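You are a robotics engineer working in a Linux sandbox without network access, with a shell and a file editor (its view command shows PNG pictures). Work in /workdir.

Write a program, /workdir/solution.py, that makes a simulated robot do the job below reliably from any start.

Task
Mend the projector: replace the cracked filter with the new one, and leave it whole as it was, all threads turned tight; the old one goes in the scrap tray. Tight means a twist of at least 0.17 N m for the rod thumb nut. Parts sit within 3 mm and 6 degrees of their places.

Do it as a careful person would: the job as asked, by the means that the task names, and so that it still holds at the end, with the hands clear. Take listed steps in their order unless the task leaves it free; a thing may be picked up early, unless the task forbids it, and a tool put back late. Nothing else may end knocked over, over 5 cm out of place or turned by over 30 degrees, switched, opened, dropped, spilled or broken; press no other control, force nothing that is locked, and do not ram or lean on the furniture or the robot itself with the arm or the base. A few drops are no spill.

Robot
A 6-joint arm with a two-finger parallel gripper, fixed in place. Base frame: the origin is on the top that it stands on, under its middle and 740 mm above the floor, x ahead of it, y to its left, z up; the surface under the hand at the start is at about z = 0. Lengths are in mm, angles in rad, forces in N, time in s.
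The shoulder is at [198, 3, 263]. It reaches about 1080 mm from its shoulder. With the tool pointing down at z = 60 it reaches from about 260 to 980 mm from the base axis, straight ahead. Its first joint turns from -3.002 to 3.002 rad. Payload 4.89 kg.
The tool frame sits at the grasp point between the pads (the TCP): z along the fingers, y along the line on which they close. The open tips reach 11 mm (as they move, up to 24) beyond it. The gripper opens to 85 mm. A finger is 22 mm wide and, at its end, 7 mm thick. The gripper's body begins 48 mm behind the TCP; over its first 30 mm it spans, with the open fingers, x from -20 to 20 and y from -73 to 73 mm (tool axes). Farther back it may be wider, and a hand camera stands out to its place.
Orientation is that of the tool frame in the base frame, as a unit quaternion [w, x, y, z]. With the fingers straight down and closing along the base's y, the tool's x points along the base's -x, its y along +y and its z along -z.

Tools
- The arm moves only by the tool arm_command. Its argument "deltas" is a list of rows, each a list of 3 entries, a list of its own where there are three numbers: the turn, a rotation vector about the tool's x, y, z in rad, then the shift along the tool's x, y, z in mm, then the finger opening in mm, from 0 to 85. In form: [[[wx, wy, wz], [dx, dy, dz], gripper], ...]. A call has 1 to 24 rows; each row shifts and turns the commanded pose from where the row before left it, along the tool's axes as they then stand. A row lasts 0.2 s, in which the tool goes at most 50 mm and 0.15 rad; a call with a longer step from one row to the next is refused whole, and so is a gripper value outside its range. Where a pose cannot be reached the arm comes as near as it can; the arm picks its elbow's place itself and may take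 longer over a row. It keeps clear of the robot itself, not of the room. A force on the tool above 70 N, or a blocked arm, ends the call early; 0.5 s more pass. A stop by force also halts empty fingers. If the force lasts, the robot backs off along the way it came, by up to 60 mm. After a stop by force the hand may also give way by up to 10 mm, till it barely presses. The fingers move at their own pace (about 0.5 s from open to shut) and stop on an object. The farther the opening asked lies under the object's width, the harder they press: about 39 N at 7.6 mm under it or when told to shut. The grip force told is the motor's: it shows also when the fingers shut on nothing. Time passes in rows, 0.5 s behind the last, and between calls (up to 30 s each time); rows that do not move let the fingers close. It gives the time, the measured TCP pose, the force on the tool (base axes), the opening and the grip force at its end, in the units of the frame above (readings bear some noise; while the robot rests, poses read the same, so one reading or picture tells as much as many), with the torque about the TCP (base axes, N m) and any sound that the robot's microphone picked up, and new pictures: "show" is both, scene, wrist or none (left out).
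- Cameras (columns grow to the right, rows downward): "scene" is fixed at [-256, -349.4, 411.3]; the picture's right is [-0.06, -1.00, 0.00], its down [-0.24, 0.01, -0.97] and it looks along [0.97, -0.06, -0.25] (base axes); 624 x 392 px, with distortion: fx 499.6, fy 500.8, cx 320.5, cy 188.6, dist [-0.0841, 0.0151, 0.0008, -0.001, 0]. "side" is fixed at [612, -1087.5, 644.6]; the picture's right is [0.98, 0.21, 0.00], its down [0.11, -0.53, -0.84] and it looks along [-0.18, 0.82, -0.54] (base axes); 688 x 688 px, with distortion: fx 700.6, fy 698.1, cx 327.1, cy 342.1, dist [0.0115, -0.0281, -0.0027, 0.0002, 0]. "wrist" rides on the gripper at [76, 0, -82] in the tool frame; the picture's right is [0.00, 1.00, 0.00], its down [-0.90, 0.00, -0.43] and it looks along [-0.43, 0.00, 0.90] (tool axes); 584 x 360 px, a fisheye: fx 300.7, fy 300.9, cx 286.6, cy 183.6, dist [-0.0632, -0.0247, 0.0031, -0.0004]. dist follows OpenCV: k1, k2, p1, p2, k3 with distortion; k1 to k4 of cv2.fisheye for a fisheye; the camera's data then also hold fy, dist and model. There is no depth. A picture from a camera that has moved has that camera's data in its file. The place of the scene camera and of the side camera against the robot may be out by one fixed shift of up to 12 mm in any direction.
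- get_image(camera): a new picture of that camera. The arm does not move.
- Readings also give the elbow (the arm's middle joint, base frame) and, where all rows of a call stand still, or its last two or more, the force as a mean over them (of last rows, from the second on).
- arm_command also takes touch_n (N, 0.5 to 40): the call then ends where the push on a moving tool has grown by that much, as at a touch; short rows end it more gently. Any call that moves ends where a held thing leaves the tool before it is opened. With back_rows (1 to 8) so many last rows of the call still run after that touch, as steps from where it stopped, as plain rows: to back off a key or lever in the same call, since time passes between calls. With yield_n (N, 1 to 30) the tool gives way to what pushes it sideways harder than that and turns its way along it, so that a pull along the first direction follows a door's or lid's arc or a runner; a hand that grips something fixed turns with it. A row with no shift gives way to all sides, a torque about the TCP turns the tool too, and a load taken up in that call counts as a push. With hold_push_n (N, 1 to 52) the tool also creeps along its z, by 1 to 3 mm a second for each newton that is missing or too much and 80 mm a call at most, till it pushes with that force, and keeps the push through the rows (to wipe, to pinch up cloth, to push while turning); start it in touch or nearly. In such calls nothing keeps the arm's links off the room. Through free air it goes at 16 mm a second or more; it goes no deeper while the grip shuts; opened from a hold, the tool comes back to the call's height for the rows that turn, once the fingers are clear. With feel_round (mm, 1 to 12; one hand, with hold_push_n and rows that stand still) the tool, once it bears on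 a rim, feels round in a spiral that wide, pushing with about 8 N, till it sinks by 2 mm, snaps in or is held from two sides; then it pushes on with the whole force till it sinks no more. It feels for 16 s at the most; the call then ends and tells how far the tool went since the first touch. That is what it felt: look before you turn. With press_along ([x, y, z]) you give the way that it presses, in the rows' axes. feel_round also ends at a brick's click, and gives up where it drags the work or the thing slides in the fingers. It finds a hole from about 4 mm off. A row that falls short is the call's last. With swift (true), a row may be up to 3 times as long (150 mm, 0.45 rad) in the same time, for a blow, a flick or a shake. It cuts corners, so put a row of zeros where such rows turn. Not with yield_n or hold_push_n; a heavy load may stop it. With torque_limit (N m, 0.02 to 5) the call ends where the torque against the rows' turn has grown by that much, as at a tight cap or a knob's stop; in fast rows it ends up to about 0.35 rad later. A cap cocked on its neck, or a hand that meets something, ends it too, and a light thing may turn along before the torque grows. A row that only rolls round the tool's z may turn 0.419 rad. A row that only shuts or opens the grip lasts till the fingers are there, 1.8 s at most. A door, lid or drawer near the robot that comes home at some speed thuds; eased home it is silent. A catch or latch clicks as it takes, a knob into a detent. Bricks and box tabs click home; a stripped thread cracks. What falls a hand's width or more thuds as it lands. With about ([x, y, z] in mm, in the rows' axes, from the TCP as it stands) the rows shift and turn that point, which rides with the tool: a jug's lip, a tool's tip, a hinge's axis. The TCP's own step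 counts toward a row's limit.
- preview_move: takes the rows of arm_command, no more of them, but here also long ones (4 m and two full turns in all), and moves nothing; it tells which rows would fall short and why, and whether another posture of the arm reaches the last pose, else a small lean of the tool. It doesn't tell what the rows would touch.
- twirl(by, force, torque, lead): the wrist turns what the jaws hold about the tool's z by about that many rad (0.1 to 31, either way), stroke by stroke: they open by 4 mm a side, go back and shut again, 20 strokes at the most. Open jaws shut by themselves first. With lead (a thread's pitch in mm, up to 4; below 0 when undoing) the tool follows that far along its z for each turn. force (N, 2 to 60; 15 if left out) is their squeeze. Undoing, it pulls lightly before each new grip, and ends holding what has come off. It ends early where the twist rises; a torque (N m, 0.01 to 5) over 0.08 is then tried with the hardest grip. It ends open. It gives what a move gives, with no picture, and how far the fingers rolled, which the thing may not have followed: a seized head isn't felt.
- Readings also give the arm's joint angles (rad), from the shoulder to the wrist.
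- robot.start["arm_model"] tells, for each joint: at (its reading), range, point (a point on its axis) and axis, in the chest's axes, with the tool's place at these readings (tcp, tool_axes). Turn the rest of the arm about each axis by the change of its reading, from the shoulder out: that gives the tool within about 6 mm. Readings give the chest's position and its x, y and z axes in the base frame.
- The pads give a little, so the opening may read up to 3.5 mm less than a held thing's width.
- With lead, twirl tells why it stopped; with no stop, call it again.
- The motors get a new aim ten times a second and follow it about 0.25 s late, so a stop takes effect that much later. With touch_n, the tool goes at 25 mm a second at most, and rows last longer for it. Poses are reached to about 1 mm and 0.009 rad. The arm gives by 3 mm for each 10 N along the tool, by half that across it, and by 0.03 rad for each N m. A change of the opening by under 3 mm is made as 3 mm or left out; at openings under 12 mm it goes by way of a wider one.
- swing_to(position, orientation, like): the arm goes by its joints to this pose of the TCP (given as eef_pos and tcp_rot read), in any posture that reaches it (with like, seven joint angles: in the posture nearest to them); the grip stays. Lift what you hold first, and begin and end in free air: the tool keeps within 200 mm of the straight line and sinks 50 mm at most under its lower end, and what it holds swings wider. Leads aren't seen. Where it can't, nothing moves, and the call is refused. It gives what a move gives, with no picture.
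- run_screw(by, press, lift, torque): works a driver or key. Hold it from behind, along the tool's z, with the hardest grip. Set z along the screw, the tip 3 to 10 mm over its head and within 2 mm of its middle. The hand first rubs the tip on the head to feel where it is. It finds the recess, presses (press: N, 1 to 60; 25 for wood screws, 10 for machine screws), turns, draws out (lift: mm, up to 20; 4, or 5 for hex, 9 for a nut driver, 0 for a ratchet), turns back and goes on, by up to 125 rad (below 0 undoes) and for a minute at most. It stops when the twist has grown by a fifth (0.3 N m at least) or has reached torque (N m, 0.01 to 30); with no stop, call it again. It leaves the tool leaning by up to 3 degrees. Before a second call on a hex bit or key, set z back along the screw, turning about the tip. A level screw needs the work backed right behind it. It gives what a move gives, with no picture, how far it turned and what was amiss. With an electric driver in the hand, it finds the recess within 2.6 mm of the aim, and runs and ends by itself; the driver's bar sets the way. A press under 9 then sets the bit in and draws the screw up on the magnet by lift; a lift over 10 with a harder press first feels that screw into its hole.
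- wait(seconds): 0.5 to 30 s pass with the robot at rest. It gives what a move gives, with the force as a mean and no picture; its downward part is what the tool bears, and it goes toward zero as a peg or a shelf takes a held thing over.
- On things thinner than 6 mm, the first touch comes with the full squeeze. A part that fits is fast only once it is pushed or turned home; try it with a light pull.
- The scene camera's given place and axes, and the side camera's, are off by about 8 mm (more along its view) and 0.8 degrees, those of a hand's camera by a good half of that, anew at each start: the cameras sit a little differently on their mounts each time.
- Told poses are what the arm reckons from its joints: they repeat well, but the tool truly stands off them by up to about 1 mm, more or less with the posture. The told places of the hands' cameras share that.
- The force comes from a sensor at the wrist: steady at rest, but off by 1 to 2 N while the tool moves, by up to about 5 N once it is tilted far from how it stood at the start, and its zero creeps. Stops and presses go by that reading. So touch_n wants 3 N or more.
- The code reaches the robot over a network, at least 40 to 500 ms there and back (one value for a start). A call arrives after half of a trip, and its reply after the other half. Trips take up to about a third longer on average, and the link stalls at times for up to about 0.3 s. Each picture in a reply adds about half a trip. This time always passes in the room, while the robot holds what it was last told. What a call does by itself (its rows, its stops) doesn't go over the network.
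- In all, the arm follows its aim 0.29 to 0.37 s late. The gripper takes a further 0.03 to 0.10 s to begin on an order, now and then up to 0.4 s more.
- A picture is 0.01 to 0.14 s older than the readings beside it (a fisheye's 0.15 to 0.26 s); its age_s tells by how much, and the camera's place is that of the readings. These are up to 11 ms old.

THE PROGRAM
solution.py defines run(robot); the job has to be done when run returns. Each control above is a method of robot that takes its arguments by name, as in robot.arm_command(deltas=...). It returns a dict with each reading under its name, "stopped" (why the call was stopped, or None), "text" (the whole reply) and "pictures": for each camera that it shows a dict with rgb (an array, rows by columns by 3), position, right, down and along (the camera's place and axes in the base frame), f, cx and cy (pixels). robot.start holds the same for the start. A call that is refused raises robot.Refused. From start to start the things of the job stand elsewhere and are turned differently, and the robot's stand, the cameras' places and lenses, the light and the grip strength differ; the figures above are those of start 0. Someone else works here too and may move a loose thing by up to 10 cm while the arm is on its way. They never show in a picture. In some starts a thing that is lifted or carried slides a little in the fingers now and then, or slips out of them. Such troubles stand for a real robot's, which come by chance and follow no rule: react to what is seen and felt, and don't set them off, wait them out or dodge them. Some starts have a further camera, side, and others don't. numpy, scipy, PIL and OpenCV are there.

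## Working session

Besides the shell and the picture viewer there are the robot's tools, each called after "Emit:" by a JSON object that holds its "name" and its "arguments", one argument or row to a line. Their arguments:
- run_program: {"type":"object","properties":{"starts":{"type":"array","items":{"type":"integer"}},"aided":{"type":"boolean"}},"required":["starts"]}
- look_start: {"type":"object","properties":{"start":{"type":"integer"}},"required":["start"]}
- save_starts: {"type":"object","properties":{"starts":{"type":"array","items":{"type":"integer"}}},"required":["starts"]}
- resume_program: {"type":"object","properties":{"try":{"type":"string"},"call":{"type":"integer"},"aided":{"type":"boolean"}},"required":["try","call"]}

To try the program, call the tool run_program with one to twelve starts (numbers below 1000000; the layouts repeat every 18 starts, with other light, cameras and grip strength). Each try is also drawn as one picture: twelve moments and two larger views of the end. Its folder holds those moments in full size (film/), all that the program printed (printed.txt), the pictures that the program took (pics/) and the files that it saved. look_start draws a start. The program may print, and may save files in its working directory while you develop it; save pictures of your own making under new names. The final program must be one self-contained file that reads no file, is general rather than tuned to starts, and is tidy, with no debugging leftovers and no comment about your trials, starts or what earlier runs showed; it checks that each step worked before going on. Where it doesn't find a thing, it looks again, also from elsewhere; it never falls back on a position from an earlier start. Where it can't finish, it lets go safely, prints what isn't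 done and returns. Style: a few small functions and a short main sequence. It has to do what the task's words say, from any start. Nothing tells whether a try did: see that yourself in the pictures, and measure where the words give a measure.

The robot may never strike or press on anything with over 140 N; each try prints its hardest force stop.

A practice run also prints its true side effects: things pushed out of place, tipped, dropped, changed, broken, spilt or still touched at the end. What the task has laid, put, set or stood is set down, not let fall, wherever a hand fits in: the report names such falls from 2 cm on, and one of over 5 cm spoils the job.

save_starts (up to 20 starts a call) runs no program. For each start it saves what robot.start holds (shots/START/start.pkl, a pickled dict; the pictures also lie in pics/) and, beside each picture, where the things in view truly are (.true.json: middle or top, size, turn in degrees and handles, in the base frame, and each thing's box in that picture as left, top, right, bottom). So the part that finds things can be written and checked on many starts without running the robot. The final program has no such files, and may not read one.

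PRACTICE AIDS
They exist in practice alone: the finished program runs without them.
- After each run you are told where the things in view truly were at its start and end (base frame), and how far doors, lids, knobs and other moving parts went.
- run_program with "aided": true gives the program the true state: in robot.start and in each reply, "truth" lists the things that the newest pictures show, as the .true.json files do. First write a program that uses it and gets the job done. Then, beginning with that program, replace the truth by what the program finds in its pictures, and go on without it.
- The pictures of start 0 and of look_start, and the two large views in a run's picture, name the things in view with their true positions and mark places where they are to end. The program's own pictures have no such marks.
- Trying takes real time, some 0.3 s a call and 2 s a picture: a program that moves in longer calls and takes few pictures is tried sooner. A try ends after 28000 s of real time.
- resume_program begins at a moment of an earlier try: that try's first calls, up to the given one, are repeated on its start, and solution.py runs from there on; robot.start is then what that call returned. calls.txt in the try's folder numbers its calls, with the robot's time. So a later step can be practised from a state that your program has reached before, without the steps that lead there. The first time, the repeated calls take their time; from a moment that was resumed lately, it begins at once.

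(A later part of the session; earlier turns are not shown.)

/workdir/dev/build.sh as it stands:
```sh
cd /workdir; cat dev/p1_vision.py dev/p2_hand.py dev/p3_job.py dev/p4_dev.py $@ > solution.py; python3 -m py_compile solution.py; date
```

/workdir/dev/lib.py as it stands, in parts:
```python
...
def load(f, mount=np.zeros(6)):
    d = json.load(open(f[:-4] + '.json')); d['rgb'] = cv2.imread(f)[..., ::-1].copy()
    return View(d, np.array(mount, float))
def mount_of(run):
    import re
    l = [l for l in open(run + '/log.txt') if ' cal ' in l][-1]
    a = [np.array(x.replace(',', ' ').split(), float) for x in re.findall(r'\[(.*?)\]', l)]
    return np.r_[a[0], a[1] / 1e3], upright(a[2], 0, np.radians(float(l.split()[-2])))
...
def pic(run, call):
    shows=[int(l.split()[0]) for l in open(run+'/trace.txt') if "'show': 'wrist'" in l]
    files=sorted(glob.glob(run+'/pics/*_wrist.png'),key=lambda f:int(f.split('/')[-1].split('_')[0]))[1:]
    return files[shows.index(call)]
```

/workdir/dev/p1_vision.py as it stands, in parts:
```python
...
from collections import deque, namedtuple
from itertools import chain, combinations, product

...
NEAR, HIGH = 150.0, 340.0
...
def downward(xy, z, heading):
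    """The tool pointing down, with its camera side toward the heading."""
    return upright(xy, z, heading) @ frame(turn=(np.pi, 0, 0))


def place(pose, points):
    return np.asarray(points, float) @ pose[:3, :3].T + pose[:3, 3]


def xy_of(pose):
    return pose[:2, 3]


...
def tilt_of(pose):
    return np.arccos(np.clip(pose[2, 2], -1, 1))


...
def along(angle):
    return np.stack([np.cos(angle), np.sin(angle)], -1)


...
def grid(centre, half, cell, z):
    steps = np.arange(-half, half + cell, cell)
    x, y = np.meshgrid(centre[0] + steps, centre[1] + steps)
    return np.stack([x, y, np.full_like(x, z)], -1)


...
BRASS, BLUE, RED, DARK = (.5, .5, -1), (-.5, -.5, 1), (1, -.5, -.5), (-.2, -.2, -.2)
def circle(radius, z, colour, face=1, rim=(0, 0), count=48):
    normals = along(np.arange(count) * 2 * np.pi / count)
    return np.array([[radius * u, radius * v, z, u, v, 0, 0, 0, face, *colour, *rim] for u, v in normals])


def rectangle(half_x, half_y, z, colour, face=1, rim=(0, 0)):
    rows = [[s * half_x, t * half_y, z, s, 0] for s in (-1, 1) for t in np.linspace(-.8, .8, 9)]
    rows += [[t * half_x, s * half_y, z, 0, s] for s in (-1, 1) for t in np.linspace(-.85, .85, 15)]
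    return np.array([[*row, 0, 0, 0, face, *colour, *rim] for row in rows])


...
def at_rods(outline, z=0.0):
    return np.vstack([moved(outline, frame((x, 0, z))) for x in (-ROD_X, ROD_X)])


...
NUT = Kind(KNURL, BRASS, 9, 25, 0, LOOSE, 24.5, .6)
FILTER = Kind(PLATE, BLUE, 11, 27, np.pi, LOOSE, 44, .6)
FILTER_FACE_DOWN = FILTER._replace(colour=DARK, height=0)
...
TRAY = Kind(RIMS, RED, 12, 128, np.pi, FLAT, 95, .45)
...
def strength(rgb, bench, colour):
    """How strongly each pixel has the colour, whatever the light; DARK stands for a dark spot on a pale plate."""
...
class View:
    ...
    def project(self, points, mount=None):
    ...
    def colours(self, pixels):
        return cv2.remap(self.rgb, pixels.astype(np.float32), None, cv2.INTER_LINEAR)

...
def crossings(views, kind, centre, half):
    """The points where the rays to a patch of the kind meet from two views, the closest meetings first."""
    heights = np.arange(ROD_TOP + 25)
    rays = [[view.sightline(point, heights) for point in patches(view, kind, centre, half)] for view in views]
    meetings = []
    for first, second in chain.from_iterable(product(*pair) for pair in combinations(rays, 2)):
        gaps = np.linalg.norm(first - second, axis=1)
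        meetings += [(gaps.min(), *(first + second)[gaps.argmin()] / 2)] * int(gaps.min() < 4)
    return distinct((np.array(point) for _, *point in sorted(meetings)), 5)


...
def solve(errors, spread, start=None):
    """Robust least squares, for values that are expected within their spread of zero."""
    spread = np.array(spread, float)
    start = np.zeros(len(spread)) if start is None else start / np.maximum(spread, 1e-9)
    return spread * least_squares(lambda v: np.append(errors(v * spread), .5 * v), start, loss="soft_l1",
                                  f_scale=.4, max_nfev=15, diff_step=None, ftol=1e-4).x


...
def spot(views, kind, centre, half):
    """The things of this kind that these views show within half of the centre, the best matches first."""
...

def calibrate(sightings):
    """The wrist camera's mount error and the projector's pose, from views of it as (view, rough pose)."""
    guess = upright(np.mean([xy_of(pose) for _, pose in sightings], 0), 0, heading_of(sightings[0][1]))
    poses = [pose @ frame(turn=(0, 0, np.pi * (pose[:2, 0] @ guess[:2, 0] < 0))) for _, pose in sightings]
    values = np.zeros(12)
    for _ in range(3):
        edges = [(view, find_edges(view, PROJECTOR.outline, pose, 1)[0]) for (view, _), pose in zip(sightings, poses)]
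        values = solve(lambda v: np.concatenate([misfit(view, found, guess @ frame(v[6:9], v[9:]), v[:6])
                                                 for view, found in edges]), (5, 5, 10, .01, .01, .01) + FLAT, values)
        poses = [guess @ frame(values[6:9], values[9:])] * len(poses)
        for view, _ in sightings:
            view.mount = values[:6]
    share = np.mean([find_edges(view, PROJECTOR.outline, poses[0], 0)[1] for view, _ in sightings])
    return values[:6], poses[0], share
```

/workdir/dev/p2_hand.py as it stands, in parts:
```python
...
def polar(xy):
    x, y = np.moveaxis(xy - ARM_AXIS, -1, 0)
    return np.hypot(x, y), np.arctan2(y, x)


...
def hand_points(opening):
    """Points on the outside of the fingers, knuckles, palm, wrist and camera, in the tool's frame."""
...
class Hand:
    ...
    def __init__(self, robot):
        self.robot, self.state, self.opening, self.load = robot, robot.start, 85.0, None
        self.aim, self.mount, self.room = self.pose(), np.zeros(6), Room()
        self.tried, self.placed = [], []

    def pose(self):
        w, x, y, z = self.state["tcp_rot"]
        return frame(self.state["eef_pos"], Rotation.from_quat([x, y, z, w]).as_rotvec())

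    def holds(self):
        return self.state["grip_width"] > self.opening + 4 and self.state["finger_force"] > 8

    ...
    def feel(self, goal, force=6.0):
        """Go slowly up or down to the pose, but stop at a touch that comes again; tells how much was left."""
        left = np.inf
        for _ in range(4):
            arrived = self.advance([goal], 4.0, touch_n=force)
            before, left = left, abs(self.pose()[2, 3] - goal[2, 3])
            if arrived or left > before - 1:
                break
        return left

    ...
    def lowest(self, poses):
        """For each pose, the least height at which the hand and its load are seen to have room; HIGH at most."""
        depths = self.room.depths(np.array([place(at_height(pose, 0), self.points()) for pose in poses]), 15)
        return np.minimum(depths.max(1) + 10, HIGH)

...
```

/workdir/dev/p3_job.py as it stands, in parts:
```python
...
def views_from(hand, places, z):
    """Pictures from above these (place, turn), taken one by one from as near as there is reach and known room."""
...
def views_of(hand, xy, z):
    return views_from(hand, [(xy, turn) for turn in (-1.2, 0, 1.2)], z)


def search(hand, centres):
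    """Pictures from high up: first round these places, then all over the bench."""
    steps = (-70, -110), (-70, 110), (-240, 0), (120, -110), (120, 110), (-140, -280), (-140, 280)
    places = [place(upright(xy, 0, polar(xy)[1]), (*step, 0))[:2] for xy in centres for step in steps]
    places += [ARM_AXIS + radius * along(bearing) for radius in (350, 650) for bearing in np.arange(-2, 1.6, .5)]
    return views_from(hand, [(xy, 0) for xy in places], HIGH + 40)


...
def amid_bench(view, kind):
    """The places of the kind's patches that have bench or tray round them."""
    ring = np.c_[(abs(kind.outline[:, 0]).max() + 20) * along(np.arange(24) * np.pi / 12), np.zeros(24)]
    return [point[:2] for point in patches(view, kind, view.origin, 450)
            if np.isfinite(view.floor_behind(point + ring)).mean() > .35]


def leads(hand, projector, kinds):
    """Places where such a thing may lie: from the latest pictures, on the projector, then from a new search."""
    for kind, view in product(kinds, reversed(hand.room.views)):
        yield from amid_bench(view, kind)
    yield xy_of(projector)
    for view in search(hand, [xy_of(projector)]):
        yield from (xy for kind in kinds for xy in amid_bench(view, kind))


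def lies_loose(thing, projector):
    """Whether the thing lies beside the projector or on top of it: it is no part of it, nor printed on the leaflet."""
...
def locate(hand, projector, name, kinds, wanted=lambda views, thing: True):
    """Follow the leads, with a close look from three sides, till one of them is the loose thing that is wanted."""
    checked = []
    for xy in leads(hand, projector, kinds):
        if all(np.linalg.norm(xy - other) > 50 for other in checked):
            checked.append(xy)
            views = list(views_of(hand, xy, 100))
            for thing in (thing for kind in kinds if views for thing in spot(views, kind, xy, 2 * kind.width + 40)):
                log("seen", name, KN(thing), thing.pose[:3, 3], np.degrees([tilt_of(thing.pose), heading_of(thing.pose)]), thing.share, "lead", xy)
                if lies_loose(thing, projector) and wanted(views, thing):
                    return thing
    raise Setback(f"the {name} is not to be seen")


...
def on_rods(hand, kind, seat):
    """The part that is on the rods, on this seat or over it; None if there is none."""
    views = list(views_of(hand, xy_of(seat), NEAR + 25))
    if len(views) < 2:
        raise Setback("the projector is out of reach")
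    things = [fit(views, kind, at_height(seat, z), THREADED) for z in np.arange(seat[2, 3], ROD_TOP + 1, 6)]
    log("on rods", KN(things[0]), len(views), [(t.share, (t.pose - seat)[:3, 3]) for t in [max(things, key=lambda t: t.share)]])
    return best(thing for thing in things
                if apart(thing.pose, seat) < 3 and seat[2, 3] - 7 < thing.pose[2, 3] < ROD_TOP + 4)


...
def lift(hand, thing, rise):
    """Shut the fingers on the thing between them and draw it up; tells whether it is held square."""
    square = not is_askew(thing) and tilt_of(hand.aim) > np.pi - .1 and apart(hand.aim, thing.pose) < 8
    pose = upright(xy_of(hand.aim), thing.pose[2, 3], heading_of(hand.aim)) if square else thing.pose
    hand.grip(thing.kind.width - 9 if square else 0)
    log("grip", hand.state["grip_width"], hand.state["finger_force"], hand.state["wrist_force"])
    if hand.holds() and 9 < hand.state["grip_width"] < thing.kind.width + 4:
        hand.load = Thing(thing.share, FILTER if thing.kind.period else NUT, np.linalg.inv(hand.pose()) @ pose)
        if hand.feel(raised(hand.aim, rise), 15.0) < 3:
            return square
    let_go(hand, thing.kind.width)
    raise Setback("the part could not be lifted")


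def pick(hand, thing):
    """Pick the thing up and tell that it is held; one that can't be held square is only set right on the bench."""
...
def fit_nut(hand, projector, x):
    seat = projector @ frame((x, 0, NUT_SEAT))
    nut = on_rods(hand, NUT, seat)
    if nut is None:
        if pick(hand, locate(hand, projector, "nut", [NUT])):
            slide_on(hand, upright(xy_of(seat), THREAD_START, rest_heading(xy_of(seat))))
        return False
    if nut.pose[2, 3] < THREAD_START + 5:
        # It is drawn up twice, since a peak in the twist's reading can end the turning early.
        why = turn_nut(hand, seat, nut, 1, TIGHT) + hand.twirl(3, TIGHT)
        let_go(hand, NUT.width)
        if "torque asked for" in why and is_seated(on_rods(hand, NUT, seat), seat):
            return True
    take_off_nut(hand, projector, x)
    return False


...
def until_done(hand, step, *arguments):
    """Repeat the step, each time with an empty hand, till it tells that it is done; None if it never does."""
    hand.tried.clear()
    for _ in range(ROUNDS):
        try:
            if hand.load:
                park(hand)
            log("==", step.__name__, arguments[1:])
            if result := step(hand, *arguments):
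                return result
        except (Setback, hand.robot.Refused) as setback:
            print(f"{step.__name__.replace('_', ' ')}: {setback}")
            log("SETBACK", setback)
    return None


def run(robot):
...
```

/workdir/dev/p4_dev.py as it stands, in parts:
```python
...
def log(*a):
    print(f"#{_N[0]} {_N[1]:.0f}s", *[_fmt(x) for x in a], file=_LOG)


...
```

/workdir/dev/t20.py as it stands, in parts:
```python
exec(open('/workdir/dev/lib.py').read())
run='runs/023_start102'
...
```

View /workdir/dev/o.png

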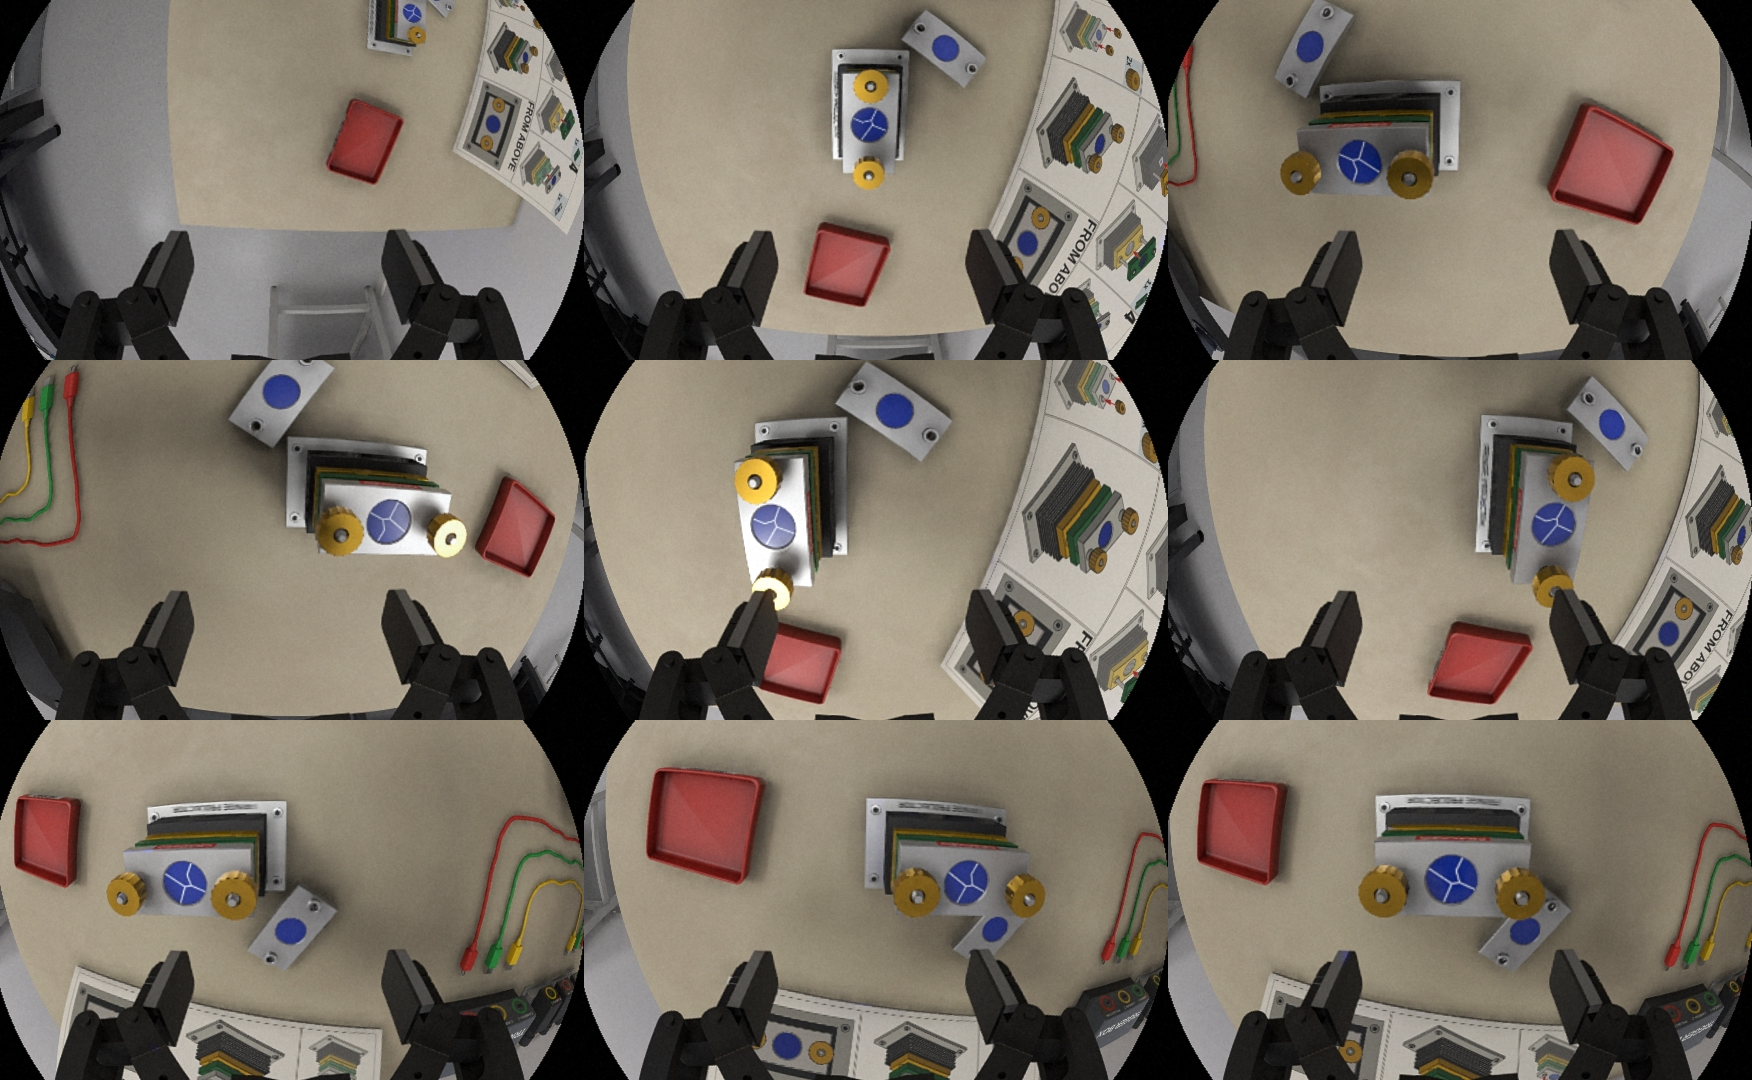

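View /tmp/leaf.png

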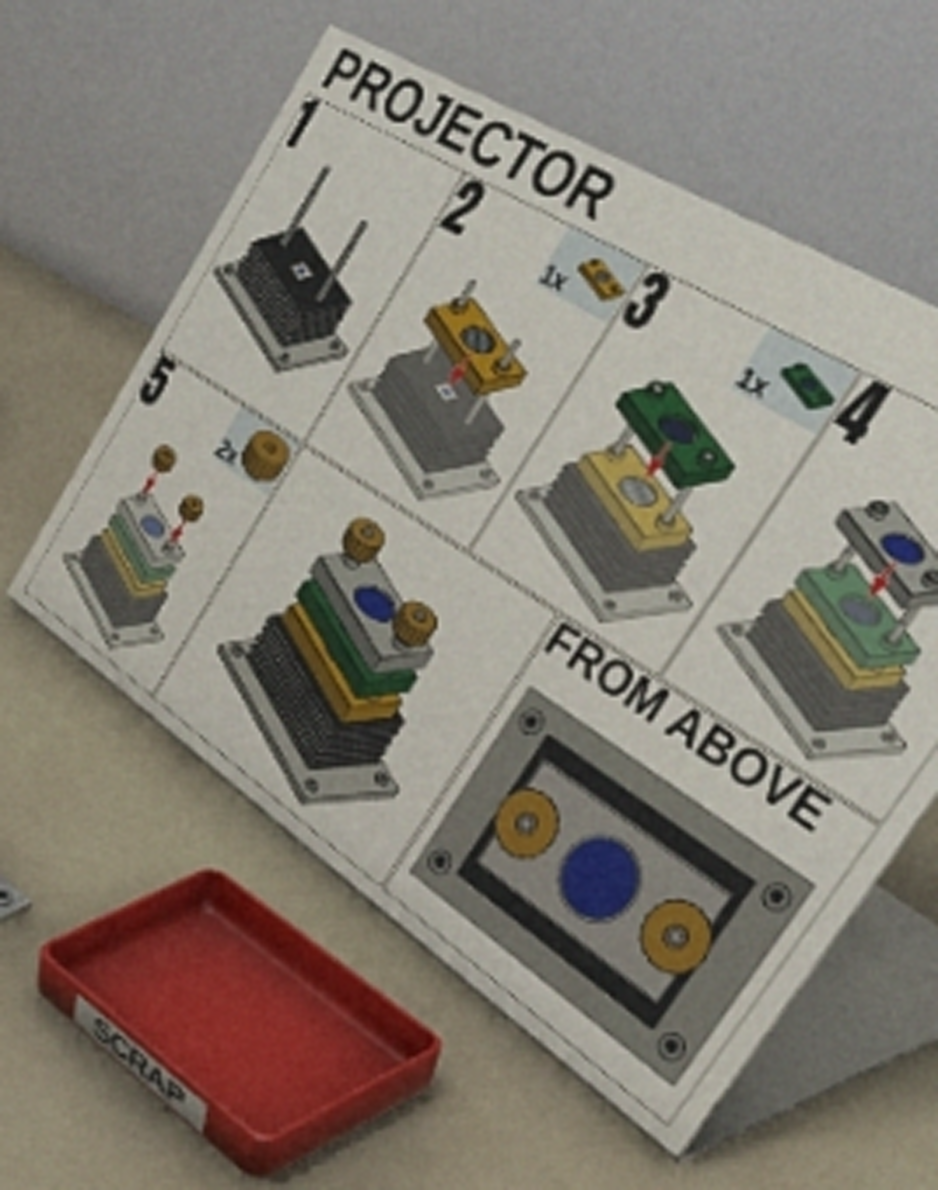

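```bash
cd /workdir; python3 - <<'E'
import glob,re,collections
H=collections.defaultdict(list); S=collections.defaultdict(list)
for f in sorted(glob.glob('runs/0[12]*/log.txt')):
    if int(f[5:8])<13: continue
    last=None
    for l in open(f):
        if ' seen ' in l:
            k=re.search(r'(NUT|FILTER_FACE_DOWN|FILTER|TRAY)',l).group(1); last=k
            m=re.search(r'\] (\S+) lead',l); t=re.findall(r'\[(.*?)\]',l)
            S[k].append((float(m.group(1)),f[5:-8],l.split()[0],round(float(t[1].split()[0]))))
        if ' on rods FITTED' in l: last='FIT'
        if ' hover ' in l:
            k=last
            if 'grip' in prev or 'travel' in prev and 0: pass
            H[k].append((float(l.split()[3]),f[5:-8],l.split()[0]))
        if ' grip ' in l: last='TRAYH'
        prev=l
for k in S: print('seen',k,len(S[k]),sorted(S[k])[:14])
for k in H: print('hover',k,len(H[k]),sorted(H[k])[:14])
E
```

```text
seen TRAY 122 [(0.52, '016_start24', '#311', 0), (0.6, '016_start24', '#150', 0), (0.64, '016_start24', '#365', 0), (0.66, '016_start29', '#257', 0), (0.72, '016_start28', '#486', 0), (0.72, '023_start103', '#150', 0), (0.73, '016_start29', '#346', 0), (0.73, '017_start28', '#183', 0), (0.74, '017_start28', '#719', 0), (0.75, '016_start28', '#1106', 0), (0.75, '016_start28', '#1168', 0), (0.75, '016_start28', '#1540', 0), (0.75, '016_start28', '#300', 0), (0.75, '016_start28', '#424', 0)]
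seen FILTER 225 [(0.92, '016_start29', '#196', 1), (0.93, '016_start29', '#275', 0), (0.93, '016_start29', '#275', 0), (0.93, '016_start29', '#475', 1), (0.95, '016_start29', '#205', 0), (0.95, '016_start29', '#513', 0), (0.96, '014_start22', '#163', 1), (0.96, '018_start28', '#617', 0), (0.97, '016_start24', '#383', 0), (0.97, '016_start24', '#383', 0), (0.97, '016_start29', '#220', 0), (0.97, '016_start29', '#220', 0), (0.97, '016_start29', '#284', 0), (0.97, '020_start22', '#158', 1)]
seen NUT 124 [(0.62, '016_start32', '#314', 92), (0.65, '023_start105', '#511', 84), (0.66, '016_start29', '#2499', 88), (0.66, '023_start105', '#1167', 165), (0.66, '023_start105', '#656', 55), (0.66, '023_start105', '#781', 93), (0.71, '016_start32', '#292', 92), (0.72, '016_start32', '#380', 88), (0.73, '016_start32', '#747', 5), (0.74, '016_start32', '#618', 91), (0.75, '013_start9', '#264', 28), (0.75, '016_start32', '#699', 6), (0.76, '013_start17', '#390', 92), (0.76, '023_start105', '#1294', 4)]
seen FILTER_FACE_DOWN 2 [(0.85, '016_start29', '#229', 170), (0.9, '016_start29', '#317', 180)]
hover FIT 30 [(0.9, '014_start32', '#124'), (1.0, '013_start17', '#114'), (1.0, '013_start9', '#91'), (1.0, '014_start22', '#122'), (1.0, '014_start23', '#124'), (1.0, '014_start24', '#124'), (1.0, '014_start26', '#119'), (1.0, '014_start28', '#296'), (1.0, '014_start30', '#117'), (1.0, '014_start31', '#119'), (1.0, '016_start24', '#124'), (1.0, '016_start28', '#158'), (1.0, '016_start29', '#163'), (1.0, '016_start32', '#115')]
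hover FILTER 44 [(0.0, '023_start107', '#188'), (0.82, '023_start103', '#235'), (0.84, '014_start30', '#190'), (0.87, '014_start31', '#209'), (0.88, '020_start31', '#254'), (0.89, '013_start9', '#172'), (0.89, '016_start24', '#222'), (0.89, '016_start24', '#396'), (0.89, '023_start110', '#202'), (0.91, '016_start24', '#269'), (0.91, '023_start101', '#212'), (0.91, '023_start111', '#196'), (0.92, '013_start17', '#165'), (0.92, '014_start22', '#185')]
hover TRAYH 28 [(0.58, '023_start102', '#147'), (0.6, '013_start9', '#100'), (0.6, '014_start23', '#131'), (0.6, '014_start24', '#131'), (0.6, '014_start26', '#129'), (0.6, '014_start30', '#127'), (0.6, '014_start31', '#129'), (0.6, '014_start32', '#134'), (0.6, '016_start24', '#279'), (0.6, '016_start29', '#417'), (0.6, '016_start32', '#123'), (0.6, '018_start28', '#692'), (0.6, '020_start31', '#174'), (0.6, '023_start100', '#290')]
hover NUT 81 [(0.0, '016_start32', '#542'), (0.31, '016_start29', '#2540'), (0.42, '016_start32', '#296'), (0.44, '023_start105', '#1183'), (0.46, '016_start32', '#703'), (0.46, '023_start105', '#613'), (0.5, '023_start110', '#323'), (0.55, '023_start108', '#321'), (0.58, '013_start9', '#602'), (0.58, '014_start22', '#304'), (0.59, '023_start105', '#795'), (0.65, '016_start32', '#751'), (0.66, '016_start32', '#268'), (0.68, '020_start31', '#368')]
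hover FILTER_FACE_DOWN 2 [(0.65, '016_start29', '#233'), (0.81, '016_start29', '#321')]
```

```bash
cd /workdir; cat > dev/t21.py <<'E'
exec(open('/workdir/dev/lib.py').read())
from multiprocessing import Pool
def job(run):
    m,p=mount_of(run)
    fs=sorted(glob.glob(run+'/pics/*_wrist.png'),key=lambda f:int(f.split('/')[-1].split('_')[0]))[1:]
    out=[]
    for f in fs[::2]:
        v=load(f,m)
        for xy in amid_bench(v,NUT):
            pts=grid(xy,14,1,9); c=v.colours(v.project(pts)); s=strength(c,v.bench,BRASS); k=s>.35
            if k.sum()<30: continue
            l=np.log((c[k]+8)/(v.bench+8)); 
            px=v.project(np.array([*xy,9.])).astype(int)
            im=cv2.copyMakeBorder(v.lens['rgb'][..., ::-1], 30,30,30,30, 0)[px[1]:px[1]+60,px[0]:px[0]+60]
            out.append((float(np.median(l[:,0]-l[:,1])),float(np.median(l[:,1]-l[:,2])),run[-3:],xy,im))
    return out
R=sum(Pool(4).map(job,sorted(glob.glob('runs/023*'))),[])
R.sort(key=lambda r:r[0]); print(len(R))
import pickle; pickle.dump(R,open('/tmp/R.pkl','wb'))
R=R[::max(1,len(R)//288+1)]
ims=[]
for r in R:
    im=cv2.resize(r[4],(72,72)); cv2.putText(im,'%.2f'%r[0],(0,10),0,.38,(255,0,0),1); ims.append(im)
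ims+=[ims[0]*0]*(-len(ims)%20)
cv2.imwrite('dev/o.png',np.vstack([np.hstack(ims[i:i+20]) for i in range(0,len(ims),20)]))
E
export OMP_NUM_THREADS=1; time python3 dev/t21.py
```

```text
797
real	0m57.044s
user	1m43.208s
sys	0m6.792s
```

View /workdir/dev/o.png

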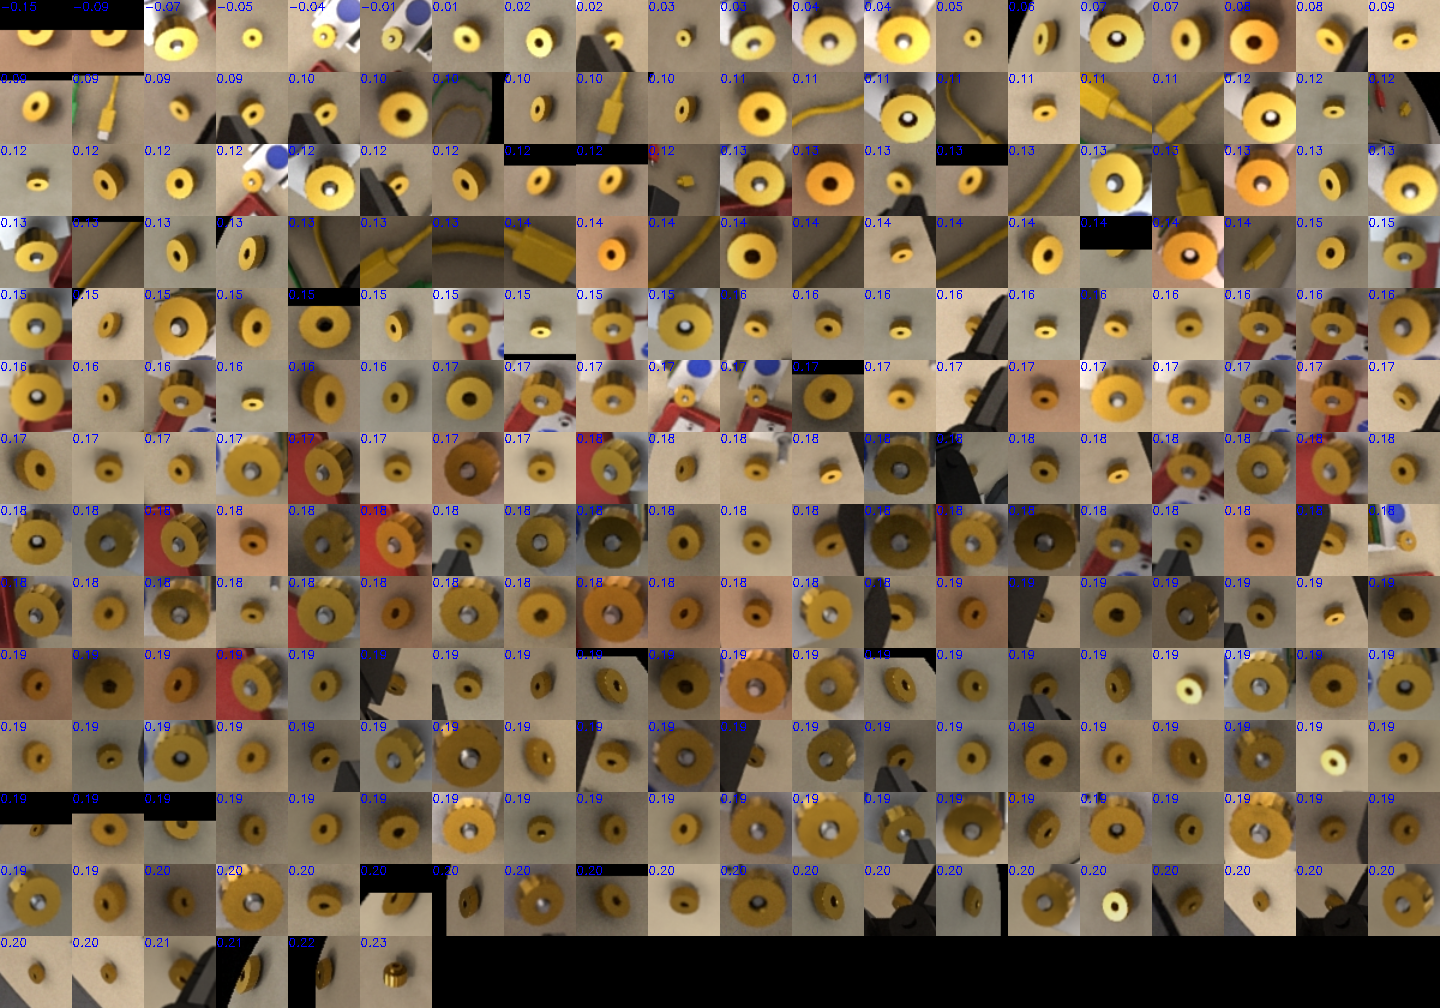

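```bash
cd /workdir; cat > dev/t22.py <<'E'
exec(open('/workdir/dev/lib.py').read())
from multiprocessing import Pool
import re
def job(run):
    m,p=mount_of(run)
    fs=sorted(glob.glob(run+'/pics/*_wrist.png'),key=lambda f:int(f.split('/')[-1].split('_')[0]))[1:]
    out=[]
    for f in fs[:60:2]:
        v=load(f,m)
        s=strength(v.rgb,v.bench,BRASS)
        lab,n=ndimage.label(s>.35)
        for i,sl in enumerate(ndimage.find_objects(lab)):
            k=lab==i+1
            if k.sum()<40: continue
            core=ndimage.binary_erosion(k)&(v.rgb.max(2)<200)
            if core.sum()<15: continue
            # elongation
            yy,xx=np.nonzero(k); ev=np.linalg.eigvalsh(np.cov(xx,yy)); 
            thin=np.sqrt(ev[1])*4/np.sqrt(k.sum())
            l=np.log(v.rgb[core]/v.bench+1e-3)
            c=np.array([xx.mean(),yy.mean()]).astype(int)
            im=cv2.copyMakeBorder(v.lens['rgb'][..., ::-1], 30,30,30,30, 0)[c[1]:c[1]+60,c[0]:c[0]+60]
            ring=ndimage.binary_dilation(k,iterations=10)&~ndimage.binary_dilation(k,iterations=6)
            out.append((run[5:],thin,float(np.median(l[:,0]-l[:,1])),float(np.median(l[:,1]-l[:,2])),float(np.isfinite(v.floor[ring]).mean()),k.sum(),im))
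    return out
R=sum(Pool(4).map(job,sorted(glob.glob('runs/023*')+glob.glob('runs/022*')+glob.glob('runs/016*'))),[])
import pickle; pickle.dump(R,open('/tmp/R.pkl','wb'))
for run in sorted({r[0] for r in R}):
    a=np.array([r[2:4] for r in R if r[0]==run and r[1]>3.5 and r[5]>100]); b=np.array([r[2:4] for r in R if r[0]==run and r[1]<1.8 and r[4]>.3 and r[5]>150])
    q=lambda a: (len(a),np.percentile(a[:,0],[5,50,95]).round(3).tolist(),np.median(a[:,1]).round(2)) if len(a) else None
    print(run,'cable',q(a),'nut',q(b))
E
export OMP_NUM_THREADS=1; time python3 dev/t22.py
```

```text
016_start24 cable (27, [0.115, 0.154, 0.193], np.float64(0.97)) nut (37, [0.179, 0.219, 0.284], np.float64(1.01))
016_start28 cable (18, [0.118, 0.149, 0.175], np.float64(1.04)) nut (47, [0.172, 0.198, 0.26], np.float64(0.96))
016_start29 cable (26, [0.123, 0.148, 0.209], np.float64(1.09)) nut (36, [0.141, 0.202, 0.23], np.float64(1.0))
016_start32 cable (25, [0.117, 0.136, 0.18], np.float64(1.04)) nut (34, [0.161, 0.192, 0.222], np.float64(0.93))
022_start22 cable (14, [0.096, 0.129, 0.206], np.float64(0.87)) nut (14, [0.173, 0.197, 0.215], np.float64(0.98))
022_start23 cable (17, [0.119, 0.176, 0.208], np.float64(1.3)) nut (18, [0.178, 0.2, 0.214], np.float64(1.01))
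022_start24 cable (8, [0.117, 0.158, 0.207], np.float64(1.11)) nut (9, [0.182, 0.208, 0.226], np.float64(0.94))
022_start26 cable (15, [0.106, 0.167, 0.209], np.float64(1.16)) nut (13, [0.179, 0.197, 0.201], np.float64(0.96))
022_start30 cable (11, [0.097, 0.181, 0.213], np.float64(1.09)) nut (13, [0.182, 0.2, 0.223], np.float64(1.02))
022_start32 cable (12, [0.12, 0.171, 0.211], np.float64(1.03)) nut (18, [0.176, 0.197, 0.211], np.float64(0.96))
023_start100 cable (22, [0.124, 0.147, 0.176], np.float64(1.0)) nut (45, [0.169, 0.199, 0.251], np.float64(0.94))
023_start101 cable (17, [0.131, 0.144, 0.175], np.float64(1.02)) nut (33, [0.147, 0.2, 0.229], np.float64(0.98))
023_start102 cable (17, [0.118, 0.144, 0.173], np.float64(0.99)) nut (31, [0.163, 0.207, 0.243], np.float64(0.95))
023_start103 cable (29, [0.106, 0.166, 0.191], np.float64(1.1)) nut (34, [0.159, 0.202, 0.208], np.float64(0.94))
023_start104 cable (23, [0.075, 0.155, 0.176], np.float64(0.93)) nut (30, [0.175, 0.205, 0.243], np.float64(0.94))
023_start105 cable (25, [0.134, 0.152, 0.186], np.float64(1.13)) nut (34, [0.188, 0.237, 0.273], np.float64(1.11))
023_start106 cable (26, [0.121, 0.144, 0.178], np.float64(1.02)) nut (27, [0.188, 0.211, 0.248], np.float64(1.0))
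023_start107 cable (27, [0.115, 0.16, 0.258], np.float64(1.04)) nut (35, [0.172, 0.207, 0.231], np.float64(0.95))
023_start108 cable (27, [0.116, 0.164, 0.193], np.float64(1.11)) nut (37, [0.062, 0.204, 0.225], np.float64(1.03))
023_start109 cable (24, [0.079, 0.136, 0.179], np.float64(0.96)) nut (38, [0.17, 0.206, 0.251], np.float64(1.0))
023_start110 cable (28, [0.116, 0.146, 0.187], np.float64(1.0)) nut (34, [0.177, 0.21, 0.222], np.float64(0.97))
023_start111 cable (25, [0.071, 0.124, 0.165], np.float64(0.89)) nut (31, [0.177, 0.212, 0.262], np.float64(0.99))
real	0m37.428s
user	1m9.170s
sys	0m2.392s
```

```bash
cd /workdir; cp dev/p1_vision.py dev/v4_p1.py; cp dev/p2_hand.py dev/v4_p2.py; cp dev/p3_job.py dev/v4_p3.py
python3 - <<'E'
import re
def sub(f,a,b):
    s=open(f).read(); assert s.count(a)==1,(f,a,s.count(a)); open(f,'w').write(s.replace(a,b))
p1,p2,p3='dev/p1_vision.py','dev/p2_hand.py','dev/p3_job.py'
sub(p1,'from itertools import chain, combinations, product','from itertools import chain, combinations, islice, product')
sub(p1,'int(gaps.min() < 4)','int(gaps.min() < 7)')
sub(p1,'''def calibrate(sightings):''','''def has_cord(views, pose):
    """Whether a yellow cord leads away from this place: a yellow plug looks much like a nut on its side."""
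    rings = np.multiply.outer([28, 56], along(np.arange(240) * np.pi / 120)) + place(pose, (0, 0, 8))[:2]
    points = np.dstack([rings, np.full(rings.shape[:2], 3)])
    yellow = [strength(view.colours(view.project(points)), view.bench, BRASS) > .3 for view in views]
    return (np.sum(yellow, 0) >= 2).any(1).all()


def calibrate(sightings):''')
sub(p2,'''            if arrived or left > before - 1:
''','''            if arrived or left > before - 1 or "limit" in str(self.state["stopped"]):
''')
sub(p2,'self.tried, self.placed = [], []','self.tried, self.placed, self.setbacks = [], [], 0')
sub(p3,'''    return views_from(hand, [(xy, turn) for turn in (-1.2, 0, 1.2)], z)
''','''    """Three pictures of the place from the sides where the hand can come low; the sides change after a setback."""
    turns = np.array([-1.2, 0, 1.2, -.6, .6, -1.8, 1.8, -2.4]) + (0, .3, -.3)[hand.setbacks % 3]
    excess = np.maximum(hand.lowest([downward(xy, z, polar(xy)[1] + np.pi + turn) for turn in turns]) - z, 0)
    return list(islice(views_from(hand, [(xy, turns[i]) for i in np.argsort(excess // 50, kind="stable")], z), 3))
''')
sub(p3,'views = list(views_of(hand, xy, 100))','views = views_of(hand, xy, 100)')
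sub(p3,'views = list(views_of(hand, xy_of(seat), NEAR + 25))','views = views_of(hand, xy_of(seat), NEAR + 25)')
sub(p3,'''    """Places where such a thing may lie: from the latest pictures, on the projector, then from a new search."""''',
'''    """Places where such a thing may lie: by the latest pictures, where the hand has been, then by a new search."""''')
sub(p3,'''    yield xy_of(projector)
''','''    yield from [xy_of(projector)] + hand.placed[::-1]
''')
sub(p3,'''    if hand.holds() and 9 < hand.state["grip_width"] < thing.kind.width + 4:''',
'''    if hand.holds() and (9 if thing.kind.period else 20) < hand.state["grip_width"] < thing.kind.width + 4:''')
sub(p3,'''        if pick(hand, locate(hand, projector, "nut", [NUT])):''',
'''        if pick(hand, locate(hand, projector, "nut", [NUT], lambda views, thing: not has_cord(views, thing.pose))):''')
sub(p3,'''            print(f"{step.__name__.replace('_', ' ')}: {setback}")
''','''            hand.setbacks += 1
            print(f"{step.__name__.replace('_', ' ')}: {setback}")
''')
E
cat > dev/t23.py <<'E'
exec(open('/workdir/dev/lib.py').read())
import re,sys
from multiprocessing import Pool
def job(a):
    run,calls,xy,old=a
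    m,p=mount_of(run); views=[load(pic(run,c),m) for c in calls]
    import time; t0=time.time()
    ts=spot(views,NUT,xy,89)
    return run[5:],calls[-1],old,[(t.pose[:3,3].round(0).tolist(),round(float(t.share),2),round(np.degrees(tilt_of(t.pose))),bool(has_cord(views,t.pose)),bool(lies_loose(t,p))) for t in ts],round(time.time()-t0,1)
jobs=[]
for run in sorted(glob.glob('runs/023*')+glob.glob('runs/016*')+glob.glob('runs/013*')):
    S=[(int(l.split()[0]),np.array(eval(re.search(r"'eef_pos': (\[.*?\])",l).group(1)))) for l in open(run+'/trace.txt') if "'show': 'wrist'" in l]
    for l in open(run+'/log.txt'):
        if 'seen nut' in l:
            c=int(l.split()[0][1:]); t=[np.array(x.split(),float) for x in re.findall(r'\[(.*?)\]',l)]
            calls=[k for k,pos in [s for s in S if s[0]<=c][-3:] if np.linalg.norm(pos[:2]-t[-1])<200]
            jobs.append((run,calls,t[-1],(t[0].round(0).tolist(),float(re.search(r'\] (\S+) lead',l).group(1)),round(t[1][0]))))
print(len(jobs))
for r in Pool(4).map(job,jobs):
    if len(r[3])!=1 or r[3][0][3] or r[3][0][1]<.8 or abs(r[3][0][1]-r[2][1])>.05: print(r)
E
export OMP_NUM_THREADS=1; time python3 dev/t23.py; python3 dev/t18.py
```

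```text
90
('013_start17', 390, ([792.0, 92.0, 13.0], 0.76, 92), [([792.0, 92.0, 13.0], 0.83, 92, False, True)], 1.9)
('013_start9', 264, ([213.0, -324.0, 2.0], 0.75, 28), [([207.0, -326.0, 17.0], 0.92, 166, False, True), ([207.0, -326.0, 17.0], 0.92, 166, False, True)], 9.0)
('013_start9', 502, ([183.0, -481.0, -0.0], 0.99, 2), [([183.0, -481.0, -0.0], 0.99, 2, False, True), ([183.0, -481.0, -0.0], 0.99, 2, False, True)], 4.0)
('013_start9', 656, ([41.0, -395.0, 13.0], 0.79, 90), [([46.0, -414.0, 13.0], 0.7, 89, False, True)], 2.0)
('016_start29', 2499, ([323.0, 102.0, 8.0], 0.66, 88), [([323.0, 102.0, 8.0], 0.66, 88, True, True), ([323.0, 102.0, 8.0], 0.65, 88, True, True), ([326.0, 102.0, 9.0], 0.62, 87, True, True), ([327.0, 102.0, 9.0], 0.62, 87, True, True), ([325.0, 102.0, 9.0], 0.61, 87, True, True)], 11.5)
('016_start32', 292, ([475.0, -95.0, 11.0], 0.71, 92), [([475.0, -95.0, 11.0], 0.71, 92, False, True)], 1.9)
('016_start32', 314, ([475.0, -95.0, 11.0], 0.62, 92), [([475.0, -95.0, 10.0], 0.61, 92, False, True)], 1.9)
('016_start32', 380, ([427.0, -196.0, 11.0], 0.72, 88), [([427.0, -196.0, 11.0], 0.72, 88, False, True)], 1.9)
('016_start32', 414, ([482.0, -300.0, 0.0], 0.92, 5), [([482.0, -300.0, 0.0], 0.92, 3, False, True), ([482.0, -300.0, 0.0], 0.91, 5, False, True)], 4.2)
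('016_start32', 561, ([257.0, -225.0, 15.0], 0.96, 178), [([257.0, -225.0, 15.0], 0.96, 178, False, True), ([257.0, -225.0, 15.0], 0.96, 179, False, True)], 4.1)
('016_start32', 618, ([311.0, -271.0, 11.0], 0.74, 91), [([311.0, -271.0, 11.0], 0.75, 91, False, True)], 1.8)
('016_start32', 699, ([246.0, -316.0, 0.0], 0.75, 6), [([246.0, -316.0, 0.0], 0.75, 6, False, True), ([246.0, -316.0, 0.0], 0.75, 6, False, True), ([246.0, -316.0, 0.0], 0.75, 6, False, True)], 5.7)
('016_start32', 747, ([246.0, -317.0, -0.0], 0.73, 5), [([246.0, -317.0, -0.0], 0.73, 6, False, True), ([246.0, -317.0, -0.0], 0.73, 5, False, True), ([246.0, -317.0, -0.0], 0.73, 5, False, True)], 5.5)
('023_start100', 400, ([161.0, -560.0, 0.0], 1.0, 2), [([161.0, -560.0, 0.0], 1.0, 1, False, True), ([110.0, -590.0, 1.0], 0.98, 2, False, True)], 6.3)
('023_start103', 350, ([600.0, -135.0, -0.0], 1.0, 2), [([600.0, -135.0, -0.0], 1.0, 2, False, True), ([600.0, -135.0, -0.0], 0.99, 2, False, True)], 3.8)
('023_start105', 241, ([461.0, -371.0, 0.0], 0.98, 1), [([461.0, -371.0, 0.0], 0.98, 1, False, True), ([461.0, -371.0, 0.0], 0.98, 1, False, True)], 4.1)
('023_start105', 511, ([161.0, 234.0, 10.0], 0.65, 84), [([161.0, 234.0, 10.0], 0.64, 85, True, True)], 4.0)
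('023_start105', 656, ([375.0, -142.0, 12.0], 0.66, 55), [([375.0, -142.0, 12.0], 0.66, 55, False, False)], 4.1)
('023_start105', 781, ([170.0, 219.0, 11.0], 0.66, 93), [([170.0, 219.0, 11.0], 0.65, 94, True, True)], 3.0)
('023_start105', 1167, ([197.0, -334.0, 20.0], 0.66, 165), [([197.0, -334.0, 20.0], 0.66, 165, False, True)], 1.4)
('023_start105', 1294, ([258.0, -402.0, 0.0], 0.76, 4), [([259.0, -405.0, 1.0], 0.7, 26, False, True)], 2.2)
('023_start108', 308, ([548.0, -324.0, 94.0], 0.81, 1), [([548.0, -324.0, 94.0], 0.81, 1, False, False), ([548.0, -324.0, 94.0], 0.8, 1, False, False)], 8.8)
('023_start108', 308, ([548.0, -324.0, 94.0], 0.81, 1), [([548.0, -324.0, 94.0], 0.81, 1, False, False), ([548.0, -324.0, 94.0], 0.8, 1, False, False)], 6.0)
('023_start108', 317, ([450.0, -410.0, -0.0], 0.98, 2), [([450.0, -410.0, -0.0], 0.98, 2, False, True), ([450.0, -410.0, -0.0], 0.98, 2, False, True)], 1.6)
('023_start110', 319, ([665.0, -120.0, 0.0], 0.98, 5), [([665.0, -120.0, 0.0], 0.98, 5, False, True), ([665.0, -120.0, 0.0], 0.97, 5, False, True)], 2.1)
runs/023_start105 [1164, 1167]
[ 252.2 -283.1  183.2] [115.6  100.64  81.33] [array([ 194.84, -336.42,    9.  ])]
[ 167.7 -264.6  182.9] [142.11 125.48 102.05] [array([ 193.05, -332.23,    9.  ])]
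cross [array([ 193.48, -335.99,    4.  ])]
0.6574074074074074 [ 197.44 -333.88   19.69] 164.6106302973774 [np.float64(0.81), np.float64(0.5)]
runs/023_start105 [1209, 1212, 1215, 1219, 1222, 1225]
[ 316.2 -246.8  183.1] [107.19  93.26  75.15] [array([ 270.59, -309.35,    9.  ])]
[ 229.6 -246.4  182.9] [127.32 111.99  90.9 ] [array([ 273.6, -310.1,    9. ])]
[ 198.  -327.6  182.8] [129.82 113.45  91.93] [array([ 274.7 , -307.82,    9.  ])]
cross [array([ 272.48, -308.34,   14.  ])]
0.8550555230859147 [ 265.59 -302.1    12.24] 89.7303156752675 [np.float64(0.9), np.float64(0.67), np.float64(0.81)]
runs/023_start105 [634, 637, 640, 644, 647, 650, 653, 656]
[ 456.7 -125.9  182.8] [120.49 104.58  84.76] [array([ 292.36, -170.14,    9.  ]), array([ 340.91, -121.05,    9.  ])]
[ 380.2 -167.2  182.5] [114.83 100.15  81.02] [array([ 375.12, -130.34,    9.  ])]
[ 391.1 -253.1  183.4] [135.04 117.87  95.53] [array([ 353.81, -121.08,    9.  ]), array([346.82, -56.6 ,   9.  ])]
cross [array([ 380.76, -150.53,   98.  ]), array([ 371.51, -150.77,   90.  ])]
runs/023_start105 [448, 466, 481, 496, 511]
[151.9 369.3 390. ] [106.83  93.3   75.34] [array([161.67, 224.17,   9.  ]), array([139.07, 204.27,   9.  ])]
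[196.3 294.9 389.6] [98.51 85.78 69.15] []
[282.4 309.8 389.4] [116.52 101.74  82.04] [array([160.05, 222.47,   9.  ]), array([140.04, 204.89,   9.  ])]
cross [array([139.13, 203.84,   7.  ]), array([161.17, 223.96,  11.  ])]
0.6470338983050847 [160.69 233.75   9.93] 84.23235595691119 [np.float64(0.65), np.float64(0.0), np.float64(0.64)]
real	1m19.399s
user	2m29.404s
sys	0m1.599s
<string>:16: RuntimeWarning: Mean of empty slice.
numpy/_core/_methods.py:136: RuntimeWarning: invalid value encountered in divide
  ret = um.true_divide(
<string>:16: RuntimeWarning: invalid value encountered in cast
Traceback (most recent call last):
  File "/workdir/dev/t18.py", line 22, in <module>
    ims=[draw(v,NUT,t.pose) for v in views]
         ~~~~^^^^^^^^^^^^^^
  File "<string>", line 17, in draw
cv2.error: OpenCV(4.12.0) /io/opencv/modules/imgproc/src/resize.cpp:4208: error: (-215:Assertion failed) !ssize.empty() in function 'resize'
```

```bash
cd /workdir; cat > dev/final.sh <<'E'
cd /workdir; cat dev/p1_vision.py dev/p2_hand.py dev/p3_job.py | grep -v '^ *log(' > ${1:-solution.py}; python3 -m py_compile ${1:-solution.py}; awk 'length>120{print FILENAME":"FNR": "$0}' ${1:-solution.py}; wc -l ${1:-solution.py}
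E
sh dev/final.sh /tmp/final.py; python3 - <<'E'
import ast,re,collections
s=open('/tmp/final.py').read(); t=ast.parse(s)
names=collections.Counter(re.findall(r'[A-Za-z_]\w*',s))
print([n for n,c in names.items() if c==1 and any((isinstance(x,(ast.FunctionDef,ast.ClassDef)) and x.name==n) or (isinstance(x,ast.Name) and x.id==n and isinstance(x.ctx,ast.Store)) or (isinstance(x,ast.alias) and x.name==n) or (isinstance(x,ast.arg) and x.arg==n) for x in ast.walk(t))])
E
python3 -m pyflakes /tmp/final.py 2>&1 | head; grep -n "log" /tmp/final.py | grep -v "np.log"
```

```text
/tmp/final.py:122:                    circle(13.6, 0, DARK, -1), rectangle(42, 22, 0, BLUE, -1), at_rods(circle(3.6, 0, DARK, -1, count=24))])
/tmp/final.py:494:         return np.vstack([hand_points(self.state["grip_width"]), place(self.load.pose, self.load.kind.outline[::3, :3])])
975 /tmp/final.py
['numpy']
python3.13: No module named pyflakes
203:        plain = cv2.morphologyEx(light, cv2.MORPH_GRADIENT, np.ones((3, 3), np.uint8)) < .06
```

```bash
cd /workdir; python3 - <<'E'
def sub(f,a,b):
    s=open(f).read(); assert s.count(a)==1,(f,a,s.count(a)); open(f,'w').write(s.replace(a,b))
p1,p2,p3='dev/p1_vision.py','dev/p2_hand.py','dev/p3_job.py'
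sub(p1,'''                   circle(13.6, 0, DARK, -1), rectangle(42, 22, 0, BLUE, -1), at_rods(circle(3.6, 0, DARK, -1, count=24))])''',
'''                   circle(13.6, 0, DARK, -1), rectangle(42, 22, 0, BLUE, -1),
                   at_rods(circle(3.6, 0, DARK, -1, count=24))])''')
sub(p1,'max_nfev=15, diff_step=None, ftol','max_nfev=15, ftol')
sub(p2,'''        return np.vstack([hand_points(self.state["grip_width"]), place(self.load.pose, self.load.kind.outline[::3, :3])])''',
'''        load = place(self.load.pose, self.load.kind.outline[::3, :3])
        return np.vstack([hand_points(self.state["grip_width"]), load])''')
E
sh dev/final.sh /tmp/final.py; sh dev/build.sh
```

```text
977 /tmp/final.py
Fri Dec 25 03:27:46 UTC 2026
```

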